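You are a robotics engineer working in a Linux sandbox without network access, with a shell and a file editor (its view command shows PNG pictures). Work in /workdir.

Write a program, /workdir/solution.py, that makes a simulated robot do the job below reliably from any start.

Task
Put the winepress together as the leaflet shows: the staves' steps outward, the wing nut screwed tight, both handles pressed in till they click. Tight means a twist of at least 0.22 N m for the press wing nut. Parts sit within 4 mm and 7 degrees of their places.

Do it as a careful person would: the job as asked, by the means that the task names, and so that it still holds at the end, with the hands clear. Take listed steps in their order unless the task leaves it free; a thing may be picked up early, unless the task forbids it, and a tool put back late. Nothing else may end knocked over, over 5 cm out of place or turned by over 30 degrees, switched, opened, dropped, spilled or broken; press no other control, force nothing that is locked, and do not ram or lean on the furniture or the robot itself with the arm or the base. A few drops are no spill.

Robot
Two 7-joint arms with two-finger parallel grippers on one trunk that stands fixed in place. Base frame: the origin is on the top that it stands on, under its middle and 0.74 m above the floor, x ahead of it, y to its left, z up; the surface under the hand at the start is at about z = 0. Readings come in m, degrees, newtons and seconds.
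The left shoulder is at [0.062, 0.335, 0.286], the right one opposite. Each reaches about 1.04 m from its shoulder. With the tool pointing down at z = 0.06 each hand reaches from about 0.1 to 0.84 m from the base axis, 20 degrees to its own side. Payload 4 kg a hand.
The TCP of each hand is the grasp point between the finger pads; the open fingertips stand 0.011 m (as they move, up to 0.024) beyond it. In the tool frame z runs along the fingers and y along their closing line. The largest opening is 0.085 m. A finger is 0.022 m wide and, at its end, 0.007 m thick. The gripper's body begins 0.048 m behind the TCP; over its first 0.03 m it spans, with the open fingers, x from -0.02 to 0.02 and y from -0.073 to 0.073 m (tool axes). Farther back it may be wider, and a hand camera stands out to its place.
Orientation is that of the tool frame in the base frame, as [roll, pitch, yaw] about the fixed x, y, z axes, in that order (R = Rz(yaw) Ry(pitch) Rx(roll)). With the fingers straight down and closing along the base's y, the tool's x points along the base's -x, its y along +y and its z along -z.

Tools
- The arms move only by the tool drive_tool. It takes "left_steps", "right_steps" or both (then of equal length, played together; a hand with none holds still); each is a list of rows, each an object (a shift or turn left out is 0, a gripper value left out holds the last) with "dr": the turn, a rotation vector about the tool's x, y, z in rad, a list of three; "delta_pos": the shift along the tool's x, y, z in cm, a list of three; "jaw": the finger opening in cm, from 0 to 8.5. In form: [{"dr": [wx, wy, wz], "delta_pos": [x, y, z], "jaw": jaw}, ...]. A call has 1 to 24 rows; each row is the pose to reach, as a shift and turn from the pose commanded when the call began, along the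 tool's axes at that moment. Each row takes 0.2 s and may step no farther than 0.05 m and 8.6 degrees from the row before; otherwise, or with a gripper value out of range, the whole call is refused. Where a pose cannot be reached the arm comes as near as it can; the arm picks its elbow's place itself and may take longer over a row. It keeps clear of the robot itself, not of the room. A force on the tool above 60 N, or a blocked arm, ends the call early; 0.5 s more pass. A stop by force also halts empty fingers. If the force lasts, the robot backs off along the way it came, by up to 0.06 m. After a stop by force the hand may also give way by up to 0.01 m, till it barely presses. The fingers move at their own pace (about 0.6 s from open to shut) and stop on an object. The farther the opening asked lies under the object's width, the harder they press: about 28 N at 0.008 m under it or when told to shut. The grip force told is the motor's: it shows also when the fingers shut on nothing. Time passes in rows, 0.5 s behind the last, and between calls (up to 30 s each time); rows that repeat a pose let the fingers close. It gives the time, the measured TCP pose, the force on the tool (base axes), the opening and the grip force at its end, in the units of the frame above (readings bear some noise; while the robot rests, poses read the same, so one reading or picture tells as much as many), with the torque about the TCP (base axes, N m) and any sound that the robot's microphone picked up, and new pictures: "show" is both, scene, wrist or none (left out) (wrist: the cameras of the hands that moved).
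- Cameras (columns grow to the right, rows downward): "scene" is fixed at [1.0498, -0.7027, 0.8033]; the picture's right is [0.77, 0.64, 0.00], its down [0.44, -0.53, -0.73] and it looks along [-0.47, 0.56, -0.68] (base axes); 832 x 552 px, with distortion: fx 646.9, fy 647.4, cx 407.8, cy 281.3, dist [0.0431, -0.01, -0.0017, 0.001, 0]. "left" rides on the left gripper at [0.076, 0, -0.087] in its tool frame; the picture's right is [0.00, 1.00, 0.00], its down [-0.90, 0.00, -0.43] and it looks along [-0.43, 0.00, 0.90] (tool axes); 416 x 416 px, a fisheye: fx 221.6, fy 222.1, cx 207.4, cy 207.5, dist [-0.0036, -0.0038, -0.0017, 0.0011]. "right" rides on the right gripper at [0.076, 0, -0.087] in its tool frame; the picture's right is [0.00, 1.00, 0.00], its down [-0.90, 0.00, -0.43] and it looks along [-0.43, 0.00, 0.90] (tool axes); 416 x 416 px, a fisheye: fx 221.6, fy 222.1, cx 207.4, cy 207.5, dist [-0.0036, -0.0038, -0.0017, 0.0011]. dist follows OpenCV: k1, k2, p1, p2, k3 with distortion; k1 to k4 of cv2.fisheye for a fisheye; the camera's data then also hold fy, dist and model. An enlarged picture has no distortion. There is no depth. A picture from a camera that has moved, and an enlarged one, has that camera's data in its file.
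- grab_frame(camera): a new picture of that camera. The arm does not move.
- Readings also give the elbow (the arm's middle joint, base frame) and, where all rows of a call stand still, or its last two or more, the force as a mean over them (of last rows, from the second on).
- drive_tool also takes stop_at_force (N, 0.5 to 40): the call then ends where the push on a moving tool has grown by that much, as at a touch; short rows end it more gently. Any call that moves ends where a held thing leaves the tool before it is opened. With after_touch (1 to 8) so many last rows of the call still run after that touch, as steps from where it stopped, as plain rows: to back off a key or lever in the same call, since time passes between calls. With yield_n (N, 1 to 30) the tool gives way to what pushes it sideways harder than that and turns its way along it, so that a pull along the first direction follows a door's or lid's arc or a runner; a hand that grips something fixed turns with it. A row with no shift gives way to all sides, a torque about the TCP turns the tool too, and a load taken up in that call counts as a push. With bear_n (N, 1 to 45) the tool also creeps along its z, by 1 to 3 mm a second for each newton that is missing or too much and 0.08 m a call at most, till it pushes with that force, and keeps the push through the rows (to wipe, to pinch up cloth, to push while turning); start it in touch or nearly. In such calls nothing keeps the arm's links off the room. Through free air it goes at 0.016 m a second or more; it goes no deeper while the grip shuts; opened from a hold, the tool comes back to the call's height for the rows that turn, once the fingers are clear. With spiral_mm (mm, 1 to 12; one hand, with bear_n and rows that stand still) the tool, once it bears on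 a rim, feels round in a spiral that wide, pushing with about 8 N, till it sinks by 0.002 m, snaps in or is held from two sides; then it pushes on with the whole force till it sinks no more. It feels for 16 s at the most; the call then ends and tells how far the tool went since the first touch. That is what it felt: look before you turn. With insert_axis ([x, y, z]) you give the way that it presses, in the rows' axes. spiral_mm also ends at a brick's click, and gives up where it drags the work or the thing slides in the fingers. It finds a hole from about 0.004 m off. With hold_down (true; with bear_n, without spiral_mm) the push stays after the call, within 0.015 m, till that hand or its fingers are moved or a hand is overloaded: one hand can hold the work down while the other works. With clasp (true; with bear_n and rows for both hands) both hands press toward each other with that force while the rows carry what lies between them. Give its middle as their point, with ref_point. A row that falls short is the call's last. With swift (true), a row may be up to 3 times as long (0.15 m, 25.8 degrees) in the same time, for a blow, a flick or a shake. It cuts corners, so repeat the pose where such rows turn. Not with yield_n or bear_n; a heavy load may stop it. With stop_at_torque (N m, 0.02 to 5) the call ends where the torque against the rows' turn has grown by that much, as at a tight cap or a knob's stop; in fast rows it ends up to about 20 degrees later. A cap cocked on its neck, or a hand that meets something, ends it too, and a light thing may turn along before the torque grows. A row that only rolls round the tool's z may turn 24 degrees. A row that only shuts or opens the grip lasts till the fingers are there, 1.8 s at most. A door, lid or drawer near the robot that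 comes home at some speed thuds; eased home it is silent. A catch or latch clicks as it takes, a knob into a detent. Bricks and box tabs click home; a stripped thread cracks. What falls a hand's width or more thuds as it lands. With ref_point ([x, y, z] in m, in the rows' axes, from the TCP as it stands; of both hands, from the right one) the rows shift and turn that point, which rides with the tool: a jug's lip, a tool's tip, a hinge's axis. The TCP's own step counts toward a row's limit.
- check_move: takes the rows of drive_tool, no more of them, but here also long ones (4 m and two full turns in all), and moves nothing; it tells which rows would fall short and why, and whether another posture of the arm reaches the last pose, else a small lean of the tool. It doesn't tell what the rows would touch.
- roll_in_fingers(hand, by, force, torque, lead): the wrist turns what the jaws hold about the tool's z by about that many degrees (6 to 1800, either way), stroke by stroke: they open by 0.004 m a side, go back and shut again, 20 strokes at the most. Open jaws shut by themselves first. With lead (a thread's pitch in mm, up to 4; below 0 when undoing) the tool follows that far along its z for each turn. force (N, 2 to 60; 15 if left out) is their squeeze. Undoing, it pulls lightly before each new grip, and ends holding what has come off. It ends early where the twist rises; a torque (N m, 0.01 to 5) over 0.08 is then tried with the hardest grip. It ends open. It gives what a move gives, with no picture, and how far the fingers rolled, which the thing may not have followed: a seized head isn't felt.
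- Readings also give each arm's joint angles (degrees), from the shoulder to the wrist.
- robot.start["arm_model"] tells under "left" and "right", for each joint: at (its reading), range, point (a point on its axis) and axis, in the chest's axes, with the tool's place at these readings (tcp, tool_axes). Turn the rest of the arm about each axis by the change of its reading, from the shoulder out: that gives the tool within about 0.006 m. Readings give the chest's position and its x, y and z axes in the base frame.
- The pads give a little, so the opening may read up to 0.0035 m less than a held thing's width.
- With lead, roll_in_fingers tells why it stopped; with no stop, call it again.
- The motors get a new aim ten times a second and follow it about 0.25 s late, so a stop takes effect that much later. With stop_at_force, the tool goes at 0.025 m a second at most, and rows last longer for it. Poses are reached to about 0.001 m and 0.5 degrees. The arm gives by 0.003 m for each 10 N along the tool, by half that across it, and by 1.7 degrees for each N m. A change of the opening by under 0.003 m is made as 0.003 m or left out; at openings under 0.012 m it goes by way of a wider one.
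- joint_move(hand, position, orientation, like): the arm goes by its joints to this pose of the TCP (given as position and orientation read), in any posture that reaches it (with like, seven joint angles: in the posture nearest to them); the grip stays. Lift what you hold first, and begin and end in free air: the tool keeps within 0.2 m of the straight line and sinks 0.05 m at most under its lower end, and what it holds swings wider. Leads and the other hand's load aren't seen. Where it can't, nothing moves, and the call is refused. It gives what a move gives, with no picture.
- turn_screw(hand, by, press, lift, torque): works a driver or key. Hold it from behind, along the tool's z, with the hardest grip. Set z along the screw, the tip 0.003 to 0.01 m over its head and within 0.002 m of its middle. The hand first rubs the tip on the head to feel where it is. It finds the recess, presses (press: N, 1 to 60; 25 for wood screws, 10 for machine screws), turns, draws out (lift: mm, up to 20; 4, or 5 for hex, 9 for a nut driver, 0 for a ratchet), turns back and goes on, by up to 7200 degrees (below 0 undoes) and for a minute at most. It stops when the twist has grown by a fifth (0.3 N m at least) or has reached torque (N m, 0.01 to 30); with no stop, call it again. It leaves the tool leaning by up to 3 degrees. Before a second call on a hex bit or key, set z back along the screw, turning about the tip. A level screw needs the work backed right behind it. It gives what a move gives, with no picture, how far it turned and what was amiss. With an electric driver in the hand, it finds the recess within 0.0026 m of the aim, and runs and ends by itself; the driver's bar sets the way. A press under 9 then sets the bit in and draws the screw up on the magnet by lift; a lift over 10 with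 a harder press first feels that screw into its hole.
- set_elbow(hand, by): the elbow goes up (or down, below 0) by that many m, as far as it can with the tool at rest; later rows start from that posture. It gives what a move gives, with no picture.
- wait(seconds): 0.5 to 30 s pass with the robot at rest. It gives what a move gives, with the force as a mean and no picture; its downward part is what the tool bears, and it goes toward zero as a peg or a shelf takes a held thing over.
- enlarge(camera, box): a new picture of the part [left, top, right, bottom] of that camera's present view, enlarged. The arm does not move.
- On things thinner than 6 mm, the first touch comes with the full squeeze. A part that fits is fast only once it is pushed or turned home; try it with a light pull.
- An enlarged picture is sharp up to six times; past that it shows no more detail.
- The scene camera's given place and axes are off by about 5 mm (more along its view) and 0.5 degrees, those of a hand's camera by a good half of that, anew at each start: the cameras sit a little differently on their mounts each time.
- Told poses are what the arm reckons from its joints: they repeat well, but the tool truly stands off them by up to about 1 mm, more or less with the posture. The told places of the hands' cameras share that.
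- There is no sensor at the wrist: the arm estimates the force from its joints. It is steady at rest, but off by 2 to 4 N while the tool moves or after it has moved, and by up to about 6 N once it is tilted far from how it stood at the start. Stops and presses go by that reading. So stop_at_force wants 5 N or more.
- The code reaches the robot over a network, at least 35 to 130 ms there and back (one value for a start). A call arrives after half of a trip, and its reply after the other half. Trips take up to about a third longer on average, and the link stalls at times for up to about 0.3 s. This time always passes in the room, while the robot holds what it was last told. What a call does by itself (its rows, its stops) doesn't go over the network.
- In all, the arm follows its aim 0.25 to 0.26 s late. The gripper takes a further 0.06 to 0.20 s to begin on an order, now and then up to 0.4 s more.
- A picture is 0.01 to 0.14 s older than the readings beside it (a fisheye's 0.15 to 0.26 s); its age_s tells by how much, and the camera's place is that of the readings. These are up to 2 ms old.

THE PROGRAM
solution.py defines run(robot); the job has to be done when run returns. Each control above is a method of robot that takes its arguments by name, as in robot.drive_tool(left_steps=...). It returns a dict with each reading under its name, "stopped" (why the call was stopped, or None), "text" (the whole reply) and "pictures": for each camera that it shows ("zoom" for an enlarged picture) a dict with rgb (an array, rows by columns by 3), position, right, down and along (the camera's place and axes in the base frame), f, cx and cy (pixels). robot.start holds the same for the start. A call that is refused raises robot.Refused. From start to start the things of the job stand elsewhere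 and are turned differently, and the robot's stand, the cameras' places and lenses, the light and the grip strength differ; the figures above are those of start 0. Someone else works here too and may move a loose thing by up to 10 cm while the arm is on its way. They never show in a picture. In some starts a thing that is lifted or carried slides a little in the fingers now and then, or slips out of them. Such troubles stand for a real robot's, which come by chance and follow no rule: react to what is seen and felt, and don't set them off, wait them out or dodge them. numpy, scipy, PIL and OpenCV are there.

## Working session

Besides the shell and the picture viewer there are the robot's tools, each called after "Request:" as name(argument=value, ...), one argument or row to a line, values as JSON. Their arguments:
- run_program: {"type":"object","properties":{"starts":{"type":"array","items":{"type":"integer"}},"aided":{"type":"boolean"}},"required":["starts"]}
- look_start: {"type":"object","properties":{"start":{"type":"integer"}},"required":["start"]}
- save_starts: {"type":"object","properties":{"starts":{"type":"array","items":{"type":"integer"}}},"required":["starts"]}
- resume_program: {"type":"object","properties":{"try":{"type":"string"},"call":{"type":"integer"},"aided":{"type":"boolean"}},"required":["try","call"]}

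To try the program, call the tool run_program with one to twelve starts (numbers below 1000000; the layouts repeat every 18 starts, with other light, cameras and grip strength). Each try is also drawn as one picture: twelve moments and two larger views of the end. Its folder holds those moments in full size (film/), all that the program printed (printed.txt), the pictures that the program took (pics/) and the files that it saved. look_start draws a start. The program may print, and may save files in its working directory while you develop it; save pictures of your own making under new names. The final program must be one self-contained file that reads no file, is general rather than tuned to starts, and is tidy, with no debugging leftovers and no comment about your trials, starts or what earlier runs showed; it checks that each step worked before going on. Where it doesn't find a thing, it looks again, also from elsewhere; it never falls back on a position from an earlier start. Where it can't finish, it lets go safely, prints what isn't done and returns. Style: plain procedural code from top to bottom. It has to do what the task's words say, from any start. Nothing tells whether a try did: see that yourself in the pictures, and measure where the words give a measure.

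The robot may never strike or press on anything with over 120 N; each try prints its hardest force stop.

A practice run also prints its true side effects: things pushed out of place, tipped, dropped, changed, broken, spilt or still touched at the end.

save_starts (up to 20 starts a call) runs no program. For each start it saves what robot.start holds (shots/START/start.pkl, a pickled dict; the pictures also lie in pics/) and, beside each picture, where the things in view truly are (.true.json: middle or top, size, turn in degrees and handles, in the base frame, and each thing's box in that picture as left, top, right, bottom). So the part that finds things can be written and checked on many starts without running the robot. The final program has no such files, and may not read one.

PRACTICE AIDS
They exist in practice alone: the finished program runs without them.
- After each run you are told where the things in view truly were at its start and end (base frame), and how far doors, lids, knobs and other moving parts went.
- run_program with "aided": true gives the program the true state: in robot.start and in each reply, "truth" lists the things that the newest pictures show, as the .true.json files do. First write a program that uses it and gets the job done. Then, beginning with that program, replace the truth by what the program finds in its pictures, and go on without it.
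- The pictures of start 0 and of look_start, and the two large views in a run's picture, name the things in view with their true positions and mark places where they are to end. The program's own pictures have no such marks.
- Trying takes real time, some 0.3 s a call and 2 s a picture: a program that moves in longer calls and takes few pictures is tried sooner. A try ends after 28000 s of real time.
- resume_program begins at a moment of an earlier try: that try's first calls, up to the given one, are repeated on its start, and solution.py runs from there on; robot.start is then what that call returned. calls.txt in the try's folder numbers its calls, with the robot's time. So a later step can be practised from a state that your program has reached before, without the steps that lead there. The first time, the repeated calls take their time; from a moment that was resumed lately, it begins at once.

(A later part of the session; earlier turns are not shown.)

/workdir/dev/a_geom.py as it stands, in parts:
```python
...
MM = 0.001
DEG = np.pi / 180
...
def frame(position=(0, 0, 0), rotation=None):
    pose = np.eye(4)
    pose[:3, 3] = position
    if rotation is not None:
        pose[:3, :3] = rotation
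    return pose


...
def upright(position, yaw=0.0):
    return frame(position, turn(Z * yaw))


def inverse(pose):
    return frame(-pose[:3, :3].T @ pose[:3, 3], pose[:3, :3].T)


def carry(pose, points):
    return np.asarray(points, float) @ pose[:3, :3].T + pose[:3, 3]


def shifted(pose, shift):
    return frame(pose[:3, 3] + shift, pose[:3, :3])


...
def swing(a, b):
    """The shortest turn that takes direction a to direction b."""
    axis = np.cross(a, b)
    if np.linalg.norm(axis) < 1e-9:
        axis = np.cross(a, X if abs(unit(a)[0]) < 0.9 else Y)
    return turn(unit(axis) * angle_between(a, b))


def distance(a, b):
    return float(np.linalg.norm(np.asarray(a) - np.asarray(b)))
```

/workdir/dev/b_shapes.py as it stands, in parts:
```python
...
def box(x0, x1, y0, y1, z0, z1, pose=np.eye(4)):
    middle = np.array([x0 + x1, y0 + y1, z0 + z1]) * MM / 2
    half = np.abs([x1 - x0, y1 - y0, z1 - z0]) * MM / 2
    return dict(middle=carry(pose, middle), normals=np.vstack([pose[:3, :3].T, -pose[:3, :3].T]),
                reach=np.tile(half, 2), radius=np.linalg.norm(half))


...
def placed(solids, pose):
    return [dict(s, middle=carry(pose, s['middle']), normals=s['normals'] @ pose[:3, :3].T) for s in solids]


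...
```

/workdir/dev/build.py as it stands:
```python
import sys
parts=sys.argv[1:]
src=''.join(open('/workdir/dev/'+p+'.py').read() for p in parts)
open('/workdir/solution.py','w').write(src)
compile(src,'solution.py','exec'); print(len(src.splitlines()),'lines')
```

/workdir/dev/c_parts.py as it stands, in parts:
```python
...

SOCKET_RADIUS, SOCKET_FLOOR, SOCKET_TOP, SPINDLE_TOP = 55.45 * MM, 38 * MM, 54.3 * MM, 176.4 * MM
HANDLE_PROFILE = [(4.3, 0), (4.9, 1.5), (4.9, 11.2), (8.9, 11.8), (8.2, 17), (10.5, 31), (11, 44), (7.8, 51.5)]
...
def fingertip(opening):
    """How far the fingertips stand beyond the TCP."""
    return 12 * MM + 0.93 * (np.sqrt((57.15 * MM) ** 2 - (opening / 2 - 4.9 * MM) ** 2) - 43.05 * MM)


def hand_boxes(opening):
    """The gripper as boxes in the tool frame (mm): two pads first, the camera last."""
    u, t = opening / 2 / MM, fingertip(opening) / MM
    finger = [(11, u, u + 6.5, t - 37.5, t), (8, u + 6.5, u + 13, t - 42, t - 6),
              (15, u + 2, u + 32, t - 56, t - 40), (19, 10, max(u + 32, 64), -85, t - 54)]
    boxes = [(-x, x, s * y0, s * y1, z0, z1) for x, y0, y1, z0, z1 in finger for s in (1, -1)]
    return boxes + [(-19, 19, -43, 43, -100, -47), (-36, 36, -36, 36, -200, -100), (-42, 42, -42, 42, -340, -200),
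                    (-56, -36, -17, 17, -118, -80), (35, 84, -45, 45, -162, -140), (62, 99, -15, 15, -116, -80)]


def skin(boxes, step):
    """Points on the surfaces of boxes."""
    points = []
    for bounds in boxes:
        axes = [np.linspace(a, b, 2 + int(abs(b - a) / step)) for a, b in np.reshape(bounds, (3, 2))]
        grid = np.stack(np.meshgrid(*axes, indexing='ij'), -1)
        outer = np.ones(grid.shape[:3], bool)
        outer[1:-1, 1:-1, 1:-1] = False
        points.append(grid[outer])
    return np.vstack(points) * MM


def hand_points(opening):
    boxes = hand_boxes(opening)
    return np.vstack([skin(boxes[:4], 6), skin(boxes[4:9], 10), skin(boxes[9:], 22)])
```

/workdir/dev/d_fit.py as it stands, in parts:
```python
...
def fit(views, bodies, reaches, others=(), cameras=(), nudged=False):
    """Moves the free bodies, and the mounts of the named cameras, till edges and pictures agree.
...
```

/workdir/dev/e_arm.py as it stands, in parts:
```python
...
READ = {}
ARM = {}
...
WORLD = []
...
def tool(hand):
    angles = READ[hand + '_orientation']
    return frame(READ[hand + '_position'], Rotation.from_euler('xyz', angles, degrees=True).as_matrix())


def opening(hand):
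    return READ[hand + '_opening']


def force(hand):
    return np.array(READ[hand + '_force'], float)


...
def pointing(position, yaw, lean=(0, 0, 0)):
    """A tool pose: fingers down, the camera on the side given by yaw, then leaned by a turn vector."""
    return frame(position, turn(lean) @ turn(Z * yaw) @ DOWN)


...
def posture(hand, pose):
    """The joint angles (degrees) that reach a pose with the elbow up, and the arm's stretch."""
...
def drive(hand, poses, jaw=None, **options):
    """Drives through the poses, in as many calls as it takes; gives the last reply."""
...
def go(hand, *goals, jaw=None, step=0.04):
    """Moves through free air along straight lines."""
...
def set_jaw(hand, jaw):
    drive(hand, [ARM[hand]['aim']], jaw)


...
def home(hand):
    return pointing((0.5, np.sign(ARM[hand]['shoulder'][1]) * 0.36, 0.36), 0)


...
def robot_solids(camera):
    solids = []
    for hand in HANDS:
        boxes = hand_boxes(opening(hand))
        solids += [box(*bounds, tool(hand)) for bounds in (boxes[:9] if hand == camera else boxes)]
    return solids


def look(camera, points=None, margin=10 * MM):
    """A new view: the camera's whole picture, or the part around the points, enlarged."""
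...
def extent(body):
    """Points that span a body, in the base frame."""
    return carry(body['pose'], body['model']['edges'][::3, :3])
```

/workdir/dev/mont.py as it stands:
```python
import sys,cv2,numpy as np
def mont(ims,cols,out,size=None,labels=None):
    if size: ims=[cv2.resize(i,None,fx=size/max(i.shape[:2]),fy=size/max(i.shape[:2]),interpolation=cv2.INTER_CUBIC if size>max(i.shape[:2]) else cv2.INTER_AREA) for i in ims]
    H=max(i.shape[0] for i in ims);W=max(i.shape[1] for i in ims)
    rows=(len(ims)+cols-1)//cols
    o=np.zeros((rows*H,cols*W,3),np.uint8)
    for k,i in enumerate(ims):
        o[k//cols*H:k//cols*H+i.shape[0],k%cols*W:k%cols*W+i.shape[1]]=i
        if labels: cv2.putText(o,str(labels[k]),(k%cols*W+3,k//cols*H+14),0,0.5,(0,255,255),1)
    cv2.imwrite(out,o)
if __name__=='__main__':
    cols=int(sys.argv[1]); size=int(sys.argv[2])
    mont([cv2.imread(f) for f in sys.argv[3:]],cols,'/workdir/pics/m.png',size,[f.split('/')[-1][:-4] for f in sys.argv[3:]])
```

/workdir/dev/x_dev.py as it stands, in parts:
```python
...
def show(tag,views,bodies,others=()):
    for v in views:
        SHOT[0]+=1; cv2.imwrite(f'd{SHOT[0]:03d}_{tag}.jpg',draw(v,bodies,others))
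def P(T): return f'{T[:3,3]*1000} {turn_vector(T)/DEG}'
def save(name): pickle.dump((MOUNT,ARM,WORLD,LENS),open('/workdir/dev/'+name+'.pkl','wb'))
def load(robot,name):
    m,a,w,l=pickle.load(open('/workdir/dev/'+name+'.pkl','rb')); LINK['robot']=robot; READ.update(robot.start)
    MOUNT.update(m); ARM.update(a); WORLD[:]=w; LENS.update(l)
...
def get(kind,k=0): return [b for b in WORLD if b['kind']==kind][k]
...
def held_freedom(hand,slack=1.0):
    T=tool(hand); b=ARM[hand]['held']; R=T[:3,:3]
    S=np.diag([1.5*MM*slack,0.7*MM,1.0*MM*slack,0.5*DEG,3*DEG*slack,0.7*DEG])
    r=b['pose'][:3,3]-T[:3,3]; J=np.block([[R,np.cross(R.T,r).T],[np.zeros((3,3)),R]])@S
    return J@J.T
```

View /workdir/pics/m.png

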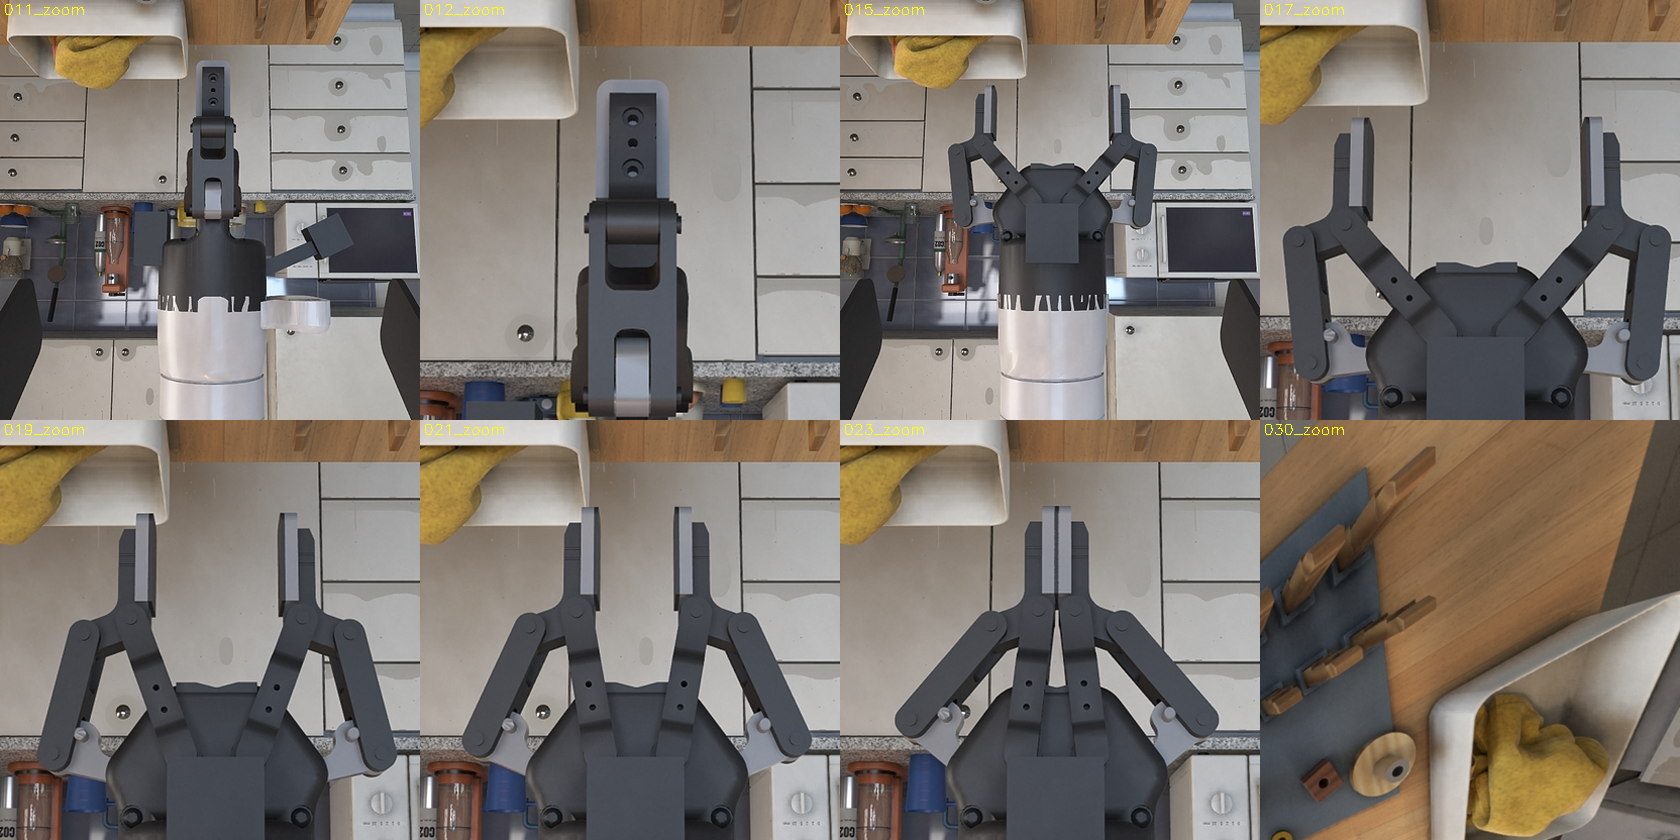

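```bash
cd /workdir; python3 - <<'E'
s=open('/workdir/dev/c_parts.py').read()
i=s.index('def hand_boxes')
s=s[:i]+'''def hand_boxes(opening):
    """The gripper as boxes in the tool frame, from the pads to the camera."""
    u, t = opening / 2 / MM, fingertip(opening) / MM
    boxes = [box(-x, x, s * y0, s * y1, z0, z1) for x, y0, y1, z0, z1 in
             ((11, u, u + 6.5, t - 37.5, t), (8, u + 6.5, u + 13, t - 42, t - 6)) for s in (1, -1)]
    pins = np.array([(0, 12.7, -72), (0, u + 7.5, t - 43), (0, u + 26, t - 49), (0, 62 + 0.12 * u, -63 - 0.57 * u)])
    for side in (pins, pins * (1, -1, 1)):
        for a, b, x in zip(side[:-1], side[1:], (18, 15, 14)):
            boxes.append(box(-x, x, -7, 7, -4, distance(a, b) + 4, frame(a * MM, swing(Z, b - a))))
    return boxes + [box(-19, 19, -43, 43, -100, -47), box(-36, 36, -36, 36, -200, -100),
                    box(-42, 42, -42, 42, -340, -200), box(-56, -36, -17, 17, -118, -80),
                    box(35, 84, -45, 45, -162, -140), box(62, 99, -15, 15, -116, -80)]


def skin(boxes, step):
    """Points on the surfaces of boxes."""
    points = []
    for solid in boxes:
        axes = [np.linspace(-half, half, 2 + int(2 * half / step)) for half in solid['reach'][:3]]
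        grid = np.stack(np.meshgrid(*axes, indexing='ij'), -1)
        outer = np.ones(grid.shape[:3], bool)
        outer[1:-1, 1:-1, 1:-1] = False
        points.append(solid['middle'] + grid[outer] @ solid['normals'][:3])
    return np.vstack(points)


def hand_points(opening):
    boxes = hand_boxes(opening)
    return np.vstack([skin(boxes[:4], 7 * MM), skin(boxes[4:11], 10 * MM), skin(boxes[11:], 25 * MM)])
'''
open('/workdir/dev/c_parts.py','w').write(s)
s=open('/workdir/dev/e_arm.py').read()
s=s.replace('''        solids += [box(*bounds, tool(hand)) for bounds in (boxes[:9] if hand == camera else boxes)]
''','''        solids += placed(boxes[:11] if hand == camera else boxes, tool(hand))
''')
open('/workdir/dev/e_arm.py','w').write(s)
E
cat >> dev/x_dev.py <<'E'
def rep(tag,h,r=None):
    d=tool(h)[:3,3]-ARM[h]['aim'][:3,3]
    print(tag,'t',READ['clock'],tool(h)[:3,3]*1000,'off',d*1000,'F',force(h),'T',READ[h+'_torque'],'o',opening(h),READ[h+'_grasp_force'],READ['stopped'],'|',' '.join(l for l in READ['text'].splitlines() if not l.startswith(('left_','right_','chest','clock','truth')))[:260])
def take(h,b,grip,jaw0,jaw1=0.0):
    T=b['pose']@inverse(grip); go(h,shifted(T,Z*.012),jaw=jaw0); go(h,T,step=.01); set_jaw(h,jaw1)
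    ARM[h]['held']=b; ARM[h]['grip']=inverse(tool(h))@b['pose']; rep('took',h)
def inhand(h,cams,extra=(),slack=1,tag='in'):
    b=ARM[h]['held']; st=get('stand'); b['freedom']=held_freedom(h,slack); st['freedom']=np.array([2*MM,2*MM,.3*MM,1e-4,1e-4,.03])
    vs=[look(c,np.vstack([extent(b),*extra])) for c in cams]; p0=b['pose'].copy(); s0=st['pose'].copy()
    fit(vs,[b,st],[3*MM,2*MM,1.2*MM,1.2*MM],others=WORLD,nudged=True); ARM[h]['grip']=inverse(tool(h))@b['pose']
    print(tag,'part moved',P(inverse(p0)@b['pose']),round(b['support'],2),b['shown'],'stand',P(inverse(s0)@st['pose']),round(st['support'],2),st['shown'])
    show(tag,vs,[b,st],WORLD); return vs
def seat(k): return get('stand')['pose']@upright((0,0,0),k*36*DEG)@frame((SOCKET_RADIUS,0,SOCKET_FLOOR))
E
cat > dev/x2.py <<'E'

def run(robot):
    load(robot,'s1'); h='right'; st=get('stand')
    for n,(k,off) in enumerate([(0,(0,0)),(1,(0.8,0)),(2,(0,0.8)),(3,(-1.4,0.8))]):
        b=get('stave',n)
        grips=[inverse(pointing((-3.1*MM,0,105*MM),s*90*DEG)) for s in (1,-1)]
        grip=min(grips,key=lambda g:abs(posture(h,seat(k)@inverse(g))[0][6]))
        T=b['pose']@inverse(grip); go(h,shifted(T,Z*.13)); go(h,shifted(T,Z*.05),jaw=.03)
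        v=look(h,extent(b)); p0=b['pose'].copy(); fit([v],[b],[4*MM,2*MM,1.2*MM],others=WORLD); print('rack',P(inverse(p0)@b['pose']),b['support']); show('rack',[v],[b],WORLD)
        take(h,b,grip,.03); go(h,shifted(T,Z*.2))
        G=seat(k)@inverse(ARM[h]['grip']); go(h,shifted(G,Z*.17),shifted(G,Z*.022)); rep('hover',h)
        inhand(h,[h],[carry(seat(k),[(0,0,0),(-.03,.03,.016),(-.03,-.03,.016)])])
        inhand(h,[h,'scene'],[carry(seat(k),[(0,0,0),(-.03,.03,.016),(-.03,-.03,.016)])])
        G=seat(k)@frame((off[0]*MM,off[1]*MM,0))@inverse(ARM[h]['grip'])
        go(h,shifted(G,Z*.019)); rep('above',h); print('  rel',P(inverse(seat(k))@b['pose']))
        for z in (13,6,0):
            drive(h,[shifted(G,Z*z*MM)]*2,stop_at_force=8); rep(f'z{z}',h); print('  rel',P(inverse(seat(k))@b['pose']))
            if READ['stopped']: break
        if READ['stopped'] and z>10:
            drive(h,[ARM[h]['aim']]*2,bear_n=10,spiral_mm=3); rep('spiral',h);print('  rel',P(inverse(seat(k))@b['pose']))
        else:
            drive(h,[shifted(G,Z*-6*MM)]*2,stop_at_force=8); rep('floor',h); print('  rel',P(inverse(seat(k))@b['pose']))
        inhand(h,[h,'scene'],[carry(seat(k),[(0,0,0),(-.03,.03,.016),(-.03,-.03,.016)])],3,'down'); print('  rel',P(inverse(seat(k))@b['pose']))
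        ARM[h]['held']=None; set_jaw(h,.018); go(h,shifted(G,Z*.14)); b['pose']=seat(k)
E
python3 dev/build.py a_geom b_shapes c_parts d_fit e_arm x_dev x2
```

```text
787 lines
```

Request:
resume_program(
  try="009_start0",
  call=21,
  aided=true,
)

```text
start 0: the program ran to its end; ended at 133 s after 80 calls; force stops 0; side effects: none; picture: runs/010_start0/film.png
truly, at the start (base frame, m): winepress stand middle [0.525, -0.076, 0.088], turned -119.0 degrees; oak stave middle [0.685, -0.467, 0.058], turned 0.0 degrees; oak stave middle [0.685, -0.411, 0.058], turned 0.0 degrees; oak stave middle [0.685, -0.355, 0.058], turned 0.0 degrees; oak stave middle [0.685, -0.299, 0.058], turned 0.0 degrees; oak stave middle [0.685, -0.243, 0.058], turned 0.0 degrees; oak stave middle [0.615, -0.467, 0.058], turned 0.0 degrees; oak stave middle [0.615, -0.411, 0.058], turned 0.0 degrees; oak stave middle [0.615, -0.355, 0.058], turned 0.0 degrees; oak stave middle [0.615, -0.299, 0.058], turned 0.0 degrees; oak stave middle [0.615, -0.243, 0.058], turned 0.0 degrees; press plate middle [0.459, -0.47, 0.031], turned -175.0 degrees; press block middle [0.487, -0.382, 0.021], turned 106.0 degrees; press block middle [0.515, -0.257, 0.021], turned 90.0 degrees; thrust collar middle [0.417, -0.289, 0.013], turned 126.0 degrees; wide hoop middle [0.651, 0.173, 0.015], turned 87.0 degrees
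truly, at the end (base frame, m): winepress stand middle [0.525, -0.076, 0.088], turned -119.0 degrees; oak stave middle [0.685, -0.467, 0.058], turned 0.0 degrees; oak stave middle [0.685, -0.411, 0.058], turned 0.0 degrees; oak stave middle [0.685, -0.355, 0.058], turned 0.0 degrees; oak stave middle [0.685, -0.299, 0.058], turned 0.0 degrees; oak stave middle [0.685, -0.243, 0.058], turned 0.0 degrees; oak stave middle [0.615, -0.467, 0.058], turned 0.0 degrees; oak stave middle [0.586, -0.091, 0.086], turned -11.0 degrees; oak stave middle [0.57, -0.121, 0.086], turned -46.0 degrees; oak stave middle [0.538, -0.135, 0.086], turned -84.0 degrees; oak stave middle [0.505, -0.128, 0.086], turned -119.0 degrees; press plate middle [0.459, -0.47, 0.031], turned -175.0 degrees; press block middle [0.487, -0.382, 0.021], turned 106.0 degrees; press block middle [0.515, -0.257, 0.021], turned 90.0 degrees; thrust collar middle [0.417, -0.289, 0.013], turned 126.0 degrees; wide hoop middle [0.651, 0.173, 0.015], turned 87.0 degrees
ol got
  rel [-0.06  0.08 -1.06] [ 0.03 -0.14 -0.04]
down part moved [-0.04 -0.29 -0.11] [-0.11  0.07 -0.23] 0.99 221 stand [0.04 0.09 0.13] [-0.    0.   -0.01] 0.99 403
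  rel [-0.2  -0.2  -1.29] [-0.08 -0.07 -0.27]
rack [-0.05 -0.37  0.  ] [ 0.   -0.    0.59] 0.9290712730721374
took t 119.8 [ 612.6 -411.5  112.9] off [ 0.56 -0.07 -0.04] F [ 0.7  0.8 -0.8] T [-0.19, 0.12, 0.02] o 0.0113 27.5 None | right joints allow a turn about the tool's z of: [310.0, -110.0]
hover t 125.1 [584.9 -91.  164.8] off [ 0.19 -0.3  -0.04] F [-0.3  0.4 -0.7] T [-0.19, -0.31, 0.0] o 0.0109 28.3 None | right joints allow a turn about the tool's z of: [260.0, -150.0]
in part moved [0.37 0.05 1.41] [-0.29  0.19 -0.17] 0.98 132 stand [ 0.5  -0.39 -0.08] [ 0.   -0.    0.12] 0.99 154
in part moved [-0.1   0.17  0.27] [0.08 0.1  0.01] 0.95 280 stand [-0.28  0.06 -0.06] [-0.    0.   -0.12] 0.98 412
above t 126.4 [582.4 -89.6 160.4] off [0.19 0.27 0.26] F [ 0.5  0.9 -0.4] T [-0.18, -0.18, 0.17] o 0.0109 27.6 None | right joints allow a turn about the tool's z of: [260.0, -150.0]
  rel [-1.38  1.75 19.38] [ 0.29  0.1  -0.21]
z13 t 127.4 [582.7 -90.4 153.8] off [ 0.58 -0.42 -0.22] F [ 1.7 -0.5 -1.4] T [-0.11, -0.14, 0.08] o 0.0109 27.6 None | right joints allow a turn about the tool's z of: [260.0, -150.0]
  rel [-0.38  0.66 12.79] [ 0.09 -0.2  -0.21]
z6 t 128.4 [582.5 -90.1 146.7] off [ 0.38 -0.12 -0.32] F [ 2.  -0.8  0.7] T [-0.22, -0.13, 0.08] o 0.0109 27.9 None | right joints allow a turn about the tool's z of: [260.0, -150.0]
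  rel [-0.46  0.56  5.69] [-0.11 -0.3  -0.21]
z0 t 129.4 [582.7 -90.2 140.8] off [ 0.58 -0.22 -0.22] F [0.1 0.2 1.1] T [-0.17, -0.32, 0.22] o 0.0109 27.5 None | right joints allow a turn about the tool's z of: [260.0, -150.0]
  rel [-0.42  0.68 -0.21] [-0.01 -0.2  -0.21]
floor t 130.5 [583.  -90.3 140.7] off [0. 0. 0.] F [0.4 0.3 1.2] T [-0.1, -0.25, 0.13] o 0.0109 28.1 stopped in row 2 (right hand): the force on the tool changed by as much as was asked; the commanded pose now lies on the row's line, as far along as the tool got | right joints allow a turn about the tool's z of: [260.0, -150.0] stopped in row 2 (right hand): the force on the tool changed by as much as was asked; the commanded pose now lies on the row's line, as far along as the tool got
  rel [-0.11  0.64 -0.31] [-0.01 -0.2  -0.21]
down part moved [ 0.18 -0.34 -0.71] [-0.14  0.08  0.3 ] 0.97 218 stand [-0.05  0.47  0.08] [-0.    0.    0.04] 0.98 354
  rel [-0.39  0.35 -1.11] [-0.15 -0.12  0.04]
```

```bash
cd /workdir; sed 's/| right joints allow a turn about the tool.s z of://' runs/010_start0/printed.txt | cut -c1-190 | head -52; python3 dev/mont.py 5 400 $(ls runs/010_start0/d*.jpg | tail -12| head -10)
```

```text
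rack [-0.02  0.    0.  ] [0.  0.  0.4] 0.9477904476130553
took t 53.8 [ 611.9 -243.2  113.1] off [ 0.04 -0.13  0.07] F [-0.7  0.2  0.1] T [-0.11, -0.2, 0.09] o 0.0113 27.8 None  [290.0, -130.0]
hover t 60.5 [ 506.6 -125.6  164.6] off [ 0.13 -0.06 -0.35] F [-0.3  0.1 -0.5] T [0.09, -0.35, -0.21] o 0.0109 27.5 None  [170.0, -280.0]
in part moved [ 0.02 -1.35  0.22] [-0.34 -0.42 -0.83] 0.98 128 stand [ 0.   -0.29 -0.13] [0.   0.   0.02] 0.99 183
in part moved [-0.21 -0.07  0.23] [ 0.2   0.11 -0.33] 0.96 272 stand [-0.17 -0.   -0.05] [ 0.    0.   -0.03] 0.99 479
above t 61.8 [ 506.5 -126.7  161.7] off [-0.25 -0.2   0.15] F [-0.5  1.1 -0.4] T [-0.35, -0.07, -0.01] o 0.0109 27.5 None  [170.0, -280.0]
  rel [ 0.07 -0.24 19.2 ] [-0.04  0.19 -0.02]
z13 t 62.7 [ 506.8 -126.7  155.7] off [-0.06 -0.28  0.21] F [ 0.3  0.2 -0.5] T [-0.02, 0.02, 0.15] o 0.0109 27.5 None  [170.0, -280.0]
  rel [-0.07  0.02 13.2 ] [-0.04  0.19 -0.02]
z6 t 63.8 [ 506.7 -126.5  148.8] off [-0.16 -0.08  0.31] F [ 0.7  1.6 -0.5] T [-0.06, 0.05, -0.07] o 0.0109 28.0 None  [170.0, -280.0]
  rel [-0.2  -0.17  6.3 ] [-0.04  0.19 -0.02]
z0 t 64.8 [ 506.8 -126.6  142.8] off [-0.06 -0.18  0.31] F [-0.3  0.9 -0.1] T [-0.21, -0.09, -0.09] o 0.0109 28.0 None  [170.0, -280.0]
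  rel [-0.16 -0.03  0.3 ] [-0.04  0.19 -0.02]
floor t 65.9 [ 506.8 -126.5  140.9] off [0. 0. 0.] F [0.2 0.5 0.8] T [-0.25, 0.05, -0.12] o 0.0109 27.6 stopped in row 2 (right hand): the force on the tool changed by as much as was asked; 
  rel [-0.07 -0.08 -1.59] [-0.04  0.09 -0.02]
down part moved [-0.04  0.34 -0.06] [ 0.06 -0.02 -0.09] 0.96 224 stand [-0.03  0.28 -0.05] [0.   0.   0.03] 0.99 426
  rel [-0.08 -0.04 -1.6 ] [ 0.03  0.07 -0.14]
rack [ 0.51 -0.15  0.  ] [ 0.   -0.    0.38] 0.9334761503387843
took t 77.5 [ 612.4 -299.4  113.1] off [-0.01 -0.16  0.1 ] F [0.  0.6 0.7] T [-0.11, -0.05, 0.07] o 0.0113 27.8 None  [300.0, -130.0]
hover t 83.4 [ 537.8 -132.   164.7] off [-0.26 -0.08 -0.12] F [ 0.4  0.4 -0.2] T [-0.18, 0.03, 0.07] o 0.0109 27.7 None  [200.0, -240.0]
in part moved [-0.77 -0.26  1.31] [-0.44  0.11 -0.08] 0.95 128 stand [-0.28 -0.21 -0.14] [0.   0.   0.03] 0.9 187
in part moved [-0.17  0.3   0.56] [0.18 0.1  0.26] 0.97 269 stand [-0.05  0.15  0.08] [ 0.    0.   -0.01] 0.95 541
above t 84.7 [ 538.2 -133.5  159.5] off [ 0.19 -0.37 -0.31] F [-0.6  0.   0.2] T [-0.01, 0.0, 0.07] o 0.0109 27.5 None  [200.0, -240.0]
  rel [ 1.15 -0.25 18.55] [-0.26  0.11  0.25]
z13 t 85.7 [ 537.8 -132.9  153.8] off [-0.13  0.07 -0.14] F [ 0.3  0.5 -0.4] T [-0.11, -0.13, 0.14] o 0.0109 27.9 None  [200.0, -240.0]
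  rel [ 0.52 -0.24 12.85] [-0.06  0.11 -0.15]
z6 t 86.7 [ 538.  -132.8  146.9] off [ 0.07  0.17 -0.04] F [-0.1  1.6  0.3] T [-0.08, -0.33, -0.1] o 0.0109 27.6 None  [200.0, -240.0]
  rel [ 0.62 -0.03  5.96] [-0.06  0.01 -0.15]
z0 t 87.7 [ 538.2 -132.8  141. ] off [0.27 0.17 0.06] F [0.8 0.  0.8] T [0.05, 0.13, -0.08] o 0.0109 27.9 None  [200.0, -240.0]
  rel [0.64 0.17 0.06] [-0.06  0.01 -0.15]
floor t 88.8 [ 538.2 -132.7  141. ] off [0. 0. 0.] F [0.5 0.7 0.5] T [-0.1, 0.1, -0.08] o 0.0109 27.7 stopped in row 2 (right hand): the force on the tool changed by as much as was asked; th
  rel [0.54 0.18 0.06] [-0.06  0.01 -0.15]
down part moved [ 0.21  0.1  -0.98] [ 0.38 -0.07  0.12] 0.98 217 stand [0.18 0.31 0.08] [ 0.    0.   -0.01] 0.97 472
  rel [ 0.42  0.14 -1.  ] [ 0.32 -0.06 -0.02]
rack [ 0.44 -0.38  0.  ] [ 0.  -0.   0.4] 0.9333092743057841
took t 99.6 [ 612.4 -355.6  113.4] off [-0.02 -0.2   0.61] F [-0.1  1.1 -0.2] T [-0.19, -0.22, 0.07] o 0.0109 27.7 None  [310.0, -120.0]
hover t 104.7 [ 567.8 -118.6  164.7] off [-0.15  0.02 -0.35] F [-0.4  0.3  0.1] T [0.0, -0.24, -0.03] o 0.0109 27.9 None  [230.0, -190.0]
in part moved [-0.73  0.18  1.01] [-0.09  0.24 -0.3 ] 0.97 127 stand [-0.07 -0.36 -0.03] [0.   0.   0.16] 0.99 175
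in part moved [-0.23  0.02 -0.16] [ 0.11  0.12 -0.79] 0.97 269 stand [0.17 0.16 0.06] [-0.    0.   -0.11] 0.99 480
above t 106.0 [ 568.  -119.   160.6] off [-0.33 -0.41 -0.53] F [-0.2  0.6  0. ] T [-0.14, -0.2, 0.07] o 0.0109 27.3 None  [230.0, -190.0]
  rel [-0.37  0.09 18.22] [ 0.02  0.26 -0.04]
z13 t 107.0 [ 567.8 -118.7  155.1] off [-0.68 -0.29 -0.26] F [-0.4  1.2 -0.2] T [-0.15, 0.16, 0.19] o 0.0109 28.0 None  [230.0, -190.0]
  rel [-0.17 -0.03 12.74] [-0.07 -0.04 -0.04]
z6 t 108.0 [ 567.5 -118.6  148.4] off [-0.98 -0.19  0.04] F [-0.5  1.5 -0.5] T [-0.21, -0.11, 0.08] o 0.0109 27.8 None  [230.0, -190.0]
  rel [-0.27  0.    6.04] [ 0.03 -0.14 -0.04]
z0 t 109.0 [ 568.  -119.   142.2] off [-0.48 -0.59 -0.16] F [-0.9  1.  -0.8] T [-0.14, 0.02, 0.08] o 0.0109 27.7 None  [230.0, -190.0]
  rel [-0.    0.09 -0.17] [ 0.02  0.06 -0.04]
floor t 110.1 [ 567.7 -118.7  141.3] off [0. 0. 0.] F [0.1 0.7 0.4] T [-0.13, 0.03, 0.12] o 0.0109 27.9 stopped in row 2 (right hand): the force on the tool changed by as much as was asked; 
  rel [-0.06  0.08 -1.06] [ 0.03 -0.14 -0.04]
down part moved [-0.04 -0.29 -0.11] [-0.11  0.07 -0.23] 0.99 221 stand [0.04 0.09 0.13] [-0.    0.   -0.01] 0.99 403
  rel [-0.2  -0.2  -1.29] [-0.08 -0.07 -0.27]
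rack [-0.05 -0.37  0.  ] [ 0.   -0.    0.59] 0.9290712730721374
```

View /workdir/pics/m.png

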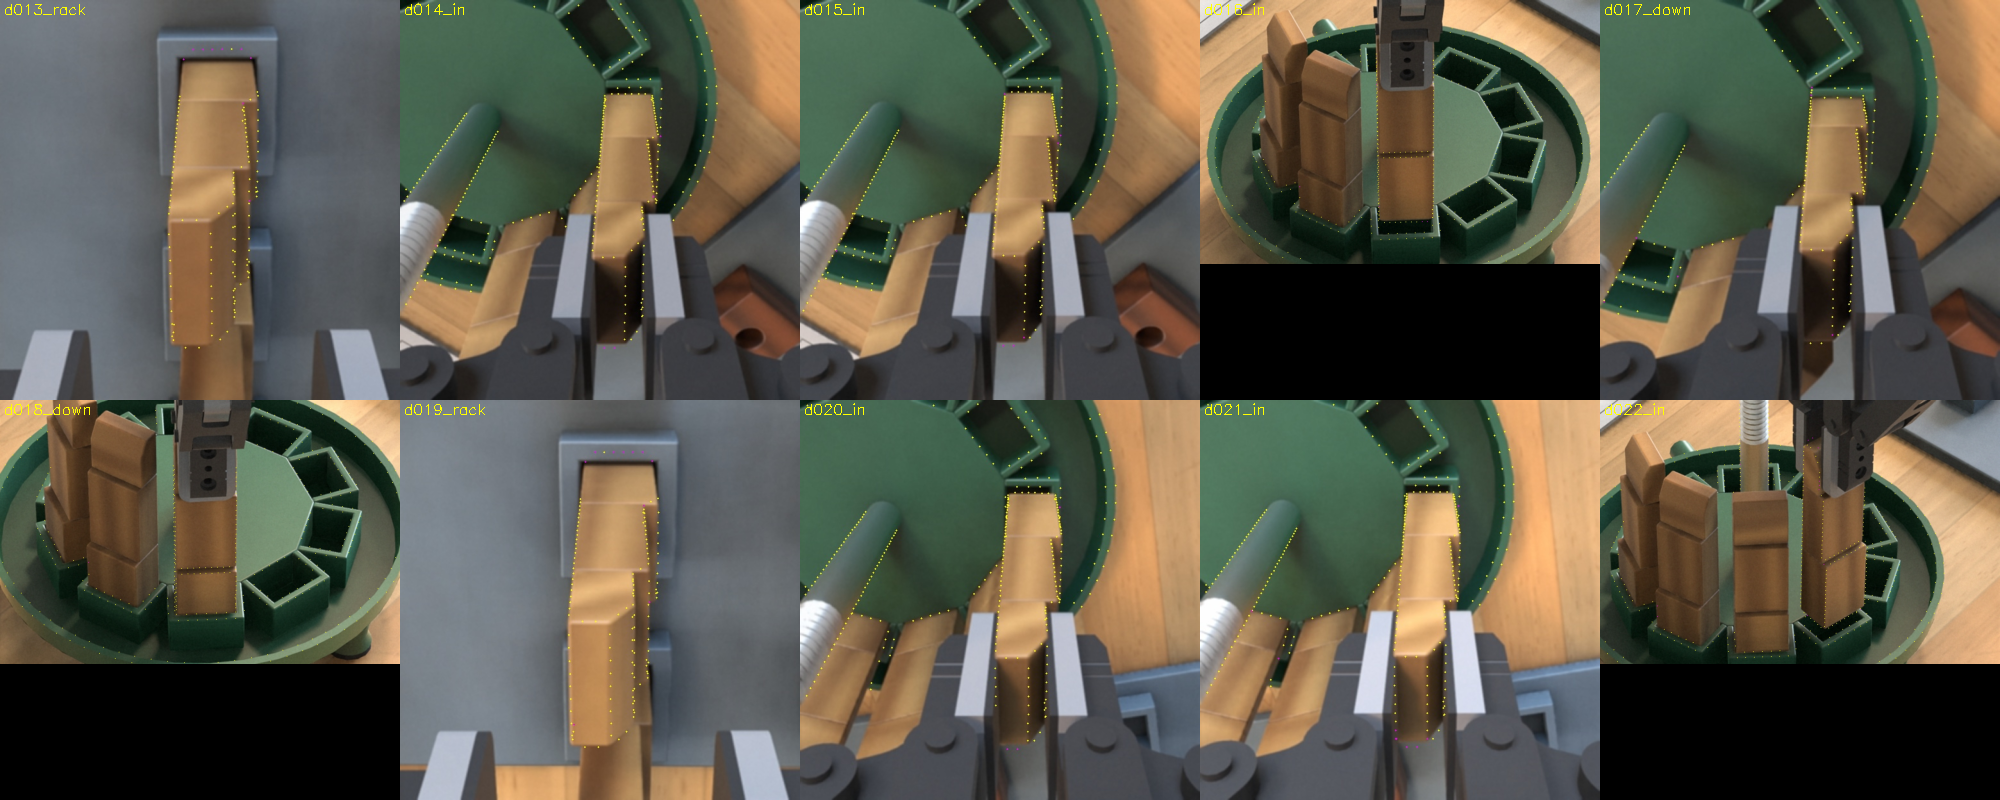

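```bash
cd /workdir; sed -i 's/55.45 \* MM, 38 \* MM/55.45 * MM, 36 * MM/' dev/c_parts.py; cat >> dev/x_dev.py <<'E'
import builtins
def print(*a,**k):
    with open('log.txt','a') as f: builtins.print(*a,**k,file=f)
def rep(tag,h,r=None):
    d=tool(h)[:3,3]-ARM[h]['aim'][:3,3]
    print(tag,'t',READ['clock'],tool(h)[:3,3]*1000,'F',force(h),'T',READ[h+'_torque'],'o',opening(h),READ[h+'_grasp_force'],'|',' '.join(l for l in READ['text'].splitlines() if not l.startswith(('left','right','chest','clock','truth')))[:300])
E
cat > dev/x3.py <<'E'

def run(robot):
    load(robot,'s1'); h='right'; st=get('stand'); ARM[h]['aim']=tool(h)
    for n in range(4): get('stave',n)['pose']=seat(n)
    offs={4:(2.5,0),5:(0,2.5),6:(-2.5,0),7:(0,0),8:(0,0),9:(0,0)}
    for n in range(4,10):
        k=n; off=offs[n]; b=get('stave',n)
        grips=[inverse(pointing((-3.1*MM,0,105*MM),s*90*DEG)) for s in (1,-1)]
        grip=min(grips,key=lambda g:abs(posture(h,seat(k)@inverse(g))[0][6]))
        T=b['pose']@inverse(grip); go(h,shifted(T,Z*.17),shifted(T,Z*.05),jaw=.03)
        v=look(h,extent(b)); p0=b['pose'].copy(); fit([v],[b],[4*MM,2*MM,1.2*MM],others=WORLD)
        take(h,b,grip,.03)
        G=seat(k)@inverse(ARM[h]['grip']); go(h,shifted(T,Z*.2),shifted(G,Z*.17),shifted(G,Z*.024)); print(READ['right_joint angles'],posture(h,tool(h))[0])
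        inhand(h,[h,'scene'],[carry(seat(k),[(0,0,0),(-.03,.03,.016),(-.03,-.03,.016)])])
        G=seat(k)@frame((off[0]*MM,off[1]*MM,0))@inverse(ARM[h]['grip'])
        go(h,shifted(G,Z*.021)); print('  rel',P(inverse(seat(k))@b['pose']))
        drive(h,[shifted(G,Z*-3*MM)],stop_at_force=8); rep(f'z',h); print('  rel',P(inverse(seat(k))@b['pose']))
        if (inverse(seat(k))@b['pose'])[2,3]>.005:
            drive(h,[ARM[h]['aim']]*2,bear_n=10,spiral_mm=4); rep('spiral',h);print('  rel',P(inverse(seat(k))@b['pose']))
        ARM[h]['held']=None; set_jaw(h,.018); go(h,shifted(tool(h),Z*.14)); b['pose']=seat(k)
    go(h,home(h))
    save('s2')
E
python3 dev/build.py a_geom b_shapes c_parts d_fit e_arm x_dev x3; tail -1 runs/010_start0/calls.txt
```

```text
791 lines
101 133.2 s drive_tool
```

Request:
resume_program(
  try="010_start0",
  call=80,
  aided=true,
)

```text
start 0: the program ran to its end; ended at 336 s after 83 calls; force stops 0; side effects: none; picture: runs/011_start0/film.png
truly, at the start (base frame, m): winepress stand middle [0.525, -0.076, 0.088], turned -119.0 degrees; oak stave middle [0.685, -0.467, 0.058], turned 0.0 degrees; oak stave middle [0.685, -0.411, 0.058], turned 0.0 degrees; oak stave middle [0.685, -0.355, 0.058], turned 0.0 degrees; oak stave middle [0.685, -0.299, 0.058], turned 0.0 degrees; oak stave middle [0.685, -0.243, 0.058], turned 0.0 degrees; oak stave middle [0.615, -0.467, 0.058], turned 0.0 degrees; oak stave middle [0.615, -0.411, 0.058], turned 0.0 degrees; oak stave middle [0.615, -0.355, 0.058], turned 0.0 degrees; oak stave middle [0.615, -0.299, 0.058], turned 0.0 degrees; oak stave middle [0.615, -0.243, 0.058], turned 0.0 degrees; press plate middle [0.459, -0.47, 0.031], turned -175.0 degrees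; press block middle [0.487, -0.382, 0.021], turned 106.0 degrees; press block middle [0.515, -0.257, 0.021], turned 90.0 degrees; thrust collar middle [0.417, -0.289, 0.013], turned 126.0 degrees; wide hoop middle [0.651, 0.173, 0.015], turned 87.0 degrees
truly, at the end (base frame, m): winepress stand middle [0.534, -0.109, 0.088], turned -127.0 degrees; oak stave middle [0.483, -0.104, 0.104], turned -153.0 degrees; oak stave middle [0.417, -0.07, 0.028], turned -20.0 degrees; oak stave middle [0.511, -0.092, 0.063], turned 0.0 degrees; oak stave middle [0.527, -0.038, 0.093], turned 98.0 degrees; oak stave middle [0.55, -0.066, 0.082], turned 89.0 degrees; oak stave middle [0.588, 0.026, 0.009], turned -82.0 degrees; oak stave middle [0.615, -0.411, 0.058], turned 0.0 degrees; oak stave middle [0.574, -0.16, 0.086], turned -55.0 degrees; oak stave middle [0.541, -0.17, 0.086], turned -91.0 degrees; oak stave middle [0.508, -0.159, 0.086], turned -127.0 degrees; press plate middle [0.459, -0.47, 0.031], turned -175.0 degrees; press block middle [0.487, -0.382, 0.021], turned 106.0 degrees; press block middle [0.515, -0.257, 0.021], turned 90.0 degrees; thrust collar middle [0.417, -0.289, 0.013], turned 126.0 degrees; wide hoop middle [0.651, 0.173, 0.015], turned 87.0 degrees
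```

```bash
cd /workdir; cut -c1-330 runs/011_start0/log.txt | grep -v ^took
```

```text
[15.2, 46.9, -25.7, 66.3, 19.5, 70.9, 74.3] [-27.55  43.4    0.    68.49  -0.11  68.1   86.79]
in part moved [-0.07 -0.76  0.86] [-0.17  0.46 -0.11] 0.98 250 stand [2.88 0.97 0.11] [ 0.  -0.  -0.9] 0.31 330
  rel [ 2.01  0.3  21.68] [ 0.03 -0.14  0.26]
z t 125.5 [580.8 -60.8 158.7] F [-0.7  0.9  0.5] T [-0.18, -0.11, -0.12] o 0.0109 28.3 | stopped in row 1 (right hand): the force on the tool changed by as much as was asked; the commanded pose now lies on the row's line, as far along as the tool got
  rel [ 2.22  0.45 18.67] [ 0.03 -0.04  0.26]
spiral t 142.6 [579.2 -60.6 157.8] F [ 1.3 -0.4  6.6] T [0.04, -0.12, 0.1] o 0.0109 28.0 | the right tool went since the first touch: [-0.0018, 0.0003, -0.0007]
  rel [ 1.92  1.23 17.82] [ 0.03 -0.64 -0.34]
[32.2, 42.7, 3.6, 69.4, -2.6, 67.9, -58.6] [-30.61  42.1    0.    70.68   0.09  67.17 -60.64]
in part moved [ 0.41  0.61 -0.43] [ 0.61  0.66 -0.67] 0.91 184 stand [ 1.05  1.46 -0.03] [-0.   -0.   -0.01] 0.27 356
  rel [-0.56  2.94 22.53] [ 0.12 -0.04  0.31]
z t 163.6 [555.8 -38.5 153.5] F [0.1 0.5 1.2] T [-0.16, -0.08, -0.01] o 0.0109 28.1 | stopped in row 1 (right hand): the force on the tool changed by as much as was asked; the commanded pose now lies on the row's line, as far along as the tool got
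  rel [-0.05  2.71 11.33] [0.22 0.06 0.01]
spiral t 180.8 [555.8 -38.7 152.6] F [ 0.6 -1.   8.3] T [-0.13, -0.19, -0.04] o 0.0109 28.2 | the right tool went since the first touch: [-0.0004, -0.0002, -0.0009]
  rel [ 1.08  1.47 10.49] [-0.37 -0.65 -0.48]
[31.0, 40.1, -2.6, 75.0, 2.0, 65.1, -28.2] [-32.62  39.36   0.    76.36   0.15  64.46 -27.09]
in part moved [ 0.76  0.83 -1.54] [-0.1   0.06 -0.74] 0.95 172 stand [0.91 0.23 0.11] [-0.    0.    2.96] 0.31 333
  rel [-3.02 -0.05 20.77] [-0.1   0.16 -0.04]
z t 198.2 [526.3 -37.2 153.4] F [0.2 0.9 0.8] T [-0.15, 0.0, 0.06] o 0.0109 27.5 | stopped in row 1 (right hand): the force on the tool changed by as much as was asked; the commanded pose now lies on the row's line, as far along as the tool got
  rel [-3.13 -0.13  9.87] [-0.1   0.16 -0.04]
spiral t 215.3 [523.  -39.9 147.6] F [ 6.  -3.4  7.8] T [-0.21, -0.29, 0.76] o 0.0117 27.8 | the right tool went since the first touch: [-0.0031, -0.0027, -0.0059]
  rel [-6.47  1.15  4.04] [-1.29  0.78 -2.85]
[26.7, 35.9, -10.5, 83.8, 7.5, 60.7, 6.1] [-33.27  34.64   0.    85.35   0.43  59.83  11.41]
in part moved [-0.58  1.2  -0.58] [1.63 0.41 0.02] 0.82 193 stand [-0.22  1.78  0.04] [ 0.   -0.    0.72] 0.42 258
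  rel [-0.16  1.09 20.6 ] [0.03 0.   0.26]
z t 236.3 [496.2 -50.7 153.7] F [-0.2  0.9 -0.3] T [-0.14, -0.3, 0.02] o 0.0109 27.6 | stopped in row 1 (right hand): the force on the tool changed by as much as was asked; the commanded pose now lies on the row's line, as far along as the tool got
  rel [-0.31  0.14 11.2 ] [0.13 0.   0.26]
spiral t 253.4 [496.2 -50.5 152.4] F [0.8 0.6 8.7] T [-0.13, -0.18, 0.05] o 0.0109 27.9 | the right tool went since the first touch: [0.0, 0.0003, -0.0013]
  rel [-0.32 -0.7   9.91] [-0.27  0.1   1.05]
[19.4, 33.9, -17.9, 88.6, 11.1, 59.6, 41.0] [-30.84  31.74   0.    90.35  -0.3   58.22  50.42]
in part moved [ 0.39 -0.71  0.66] [ 0.72 -0.55  1.29] 0.94 173 stand [-0.88  0.15  0.15] [-0.   -0.    0.12] 0.33 255
  rel [ 0.92  0.43 21.87] [ 0.12 -0.34  0.  ]
z t 275.8 [482.2 -78.8 159.6] F [-1.3  1.   0.7] T [-0.16, -0.21, -0.04] o 0.0109 28.0 | stopped in row 1 (right hand): the force on the tool changed by as much as was asked; the commanded pose now lies on the row's line, as far along as the tool got
  rel [ 0.57  0.25 18.06] [ 0.22 -0.35  0.  ]
spiral t 292.9 [482.2 -79.6 158.6] F [0.3 2.1 6.4] T [0.14, -0.14, -0.06] o 0.0109 27.9 | the right tool went since the first touch: [-0.0001, -0.001, -0.0011]
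  rel [-0.69 -0.77 17.07] [-0.77  0.28 -0.01]
[32.8, 31.4, 9.0, 91.8, -5.8, 57.4, -84.9] [-27.22  30.78   0.    92.64  -0.24  56.68 -90.09]
in part moved [-0.68  1.51  0.35] [ 1.63 -0.35 -0.46] 0.9 158 stand [-0.22 -1.86 -0.18] [-0.   -0.   -0.19] 0.46 269
  rel [ 0.3  -0.12 21.03] [ 0.03 -0.05 -0.03]
z t 312.9 [ 487.2 -109.5  158.5] F [ 0.6  0.8 -0.2] T [-0.12, -0.05, 0.03] o 0.0109 27.5 | stopped in row 1 (right hand): the force on the tool changed by as much as was asked; the commanded pose now lies on the row's line, as far along as the tool got
  rel [-0.73 -0.15 17.63] [ 0.03 -0.05 -0.03]
spiral t 330.1 [ 487.1 -109.8  157.5] F [-0.3  2.5  7.7] T [0.24, -0.18, 0.05] o 0.0109 27.9 | the right tool went since the first touch: [0.0, -0.0003, -0.0011]
  rel [-1.57 -1.21 16.64] [-0.68  0.54  0.25]
```

```bash
cd /workdir; sed -n 76,84p runs/010_start0/calls.txt; tail -1 runs/010_start0/calls.txt; ls dev; wc -l solution.py
```

```text
76 109.0 s drive_tool
77 110.1 s drive_tool
78 110.1 s enlarge
79 110.2 s enlarge
80 111.3 s drive_tool
81 112.8 s drive_tool
82 115.3 s drive_tool
83 116.5 s drive_tool
84 116.5 s enlarge
101 133.2 s drive_tool
a_geom.py
an.py
b_shapes.py
ba.py
base.py
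build.py
c_parts.py
cal0.pkl
cal1.pkl
d_fit.py
e_arm.py
m1.py
m2.py
m3.py
meas.py
mont.py
rect.py
s1.pkl
s2.pkl
x1.py
x2.py
x3.py
x_dev.py
791 solution.py
```

Request:
resume_program(
  try="010_start0",
  call=101,
  aided=true,
)

```text
start 0: the program ran to its end; ended at 286 s after 80 calls; force stops 0; side effects: none; picture: runs/012_start0/film.png
truly, at the start (base frame, m): winepress stand middle [0.525, -0.076, 0.088], turned -119.0 degrees; oak stave middle [0.685, -0.467, 0.058], turned 0.0 degrees; oak stave middle [0.685, -0.411, 0.058], turned 0.0 degrees; oak stave middle [0.685, -0.355, 0.058], turned 0.0 degrees; oak stave middle [0.685, -0.299, 0.058], turned 0.0 degrees; oak stave middle [0.685, -0.243, 0.058], turned 0.0 degrees; oak stave middle [0.615, -0.467, 0.058], turned 0.0 degrees; oak stave middle [0.615, -0.411, 0.058], turned 0.0 degrees; oak stave middle [0.615, -0.355, 0.058], turned 0.0 degrees; oak stave middle [0.615, -0.299, 0.058], turned 0.0 degrees; oak stave middle [0.615, -0.243, 0.058], turned 0.0 degrees; press plate middle [0.459, -0.47, 0.031], turned -175.0 degrees; press block middle [0.487, -0.382, 0.021], turned 106.0 degrees; press block middle [0.515, -0.257, 0.021], turned 90.0 degrees; thrust collar middle [0.417, -0.289, 0.013], turned 126.0 degrees; wide hoop middle [0.651, 0.173, 0.015], turned 87.0 degrees
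truly, at the end (base frame, m): winepress stand middle [0.525, -0.076, 0.088], turned -120.0 degrees; oak stave middle [0.482, -0.103, 0.086], turned -156.0 degrees; oak stave middle [0.478, -0.069, 0.086], turned 168.0 degrees; oak stave middle [0.495, -0.039, 0.086], turned 133.0 degrees; oak stave middle [0.526, -0.026, 0.086], turned 96.0 degrees; oak stave middle [0.56, -0.032, 0.086], turned 61.0 degrees; oak stave middle [0.583, -0.058, 0.086], turned 24.0 degrees; oak stave middle [0.586, -0.092, 0.086], turned -12.0 degrees; oak stave middle [0.569, -0.122, 0.086], turned -47.0 degrees; oak stave middle [0.538, -0.136, 0.086], turned -84.0 degrees; oak stave middle [0.505, -0.129, 0.086], turned -119.0 degrees; press plate middle [0.459, -0.47, 0.031], turned -175.0 degrees; press block middle [0.487, -0.382, 0.021], turned 106.0 degrees; press block middle [0.515, -0.257, 0.021], turned 90.0 degrees; thrust collar middle [0.417, -0.289, 0.013], turned 126.0 degrees; wide hoop middle [0.651, 0.173, 0.015], turned 87.0 degrees
```

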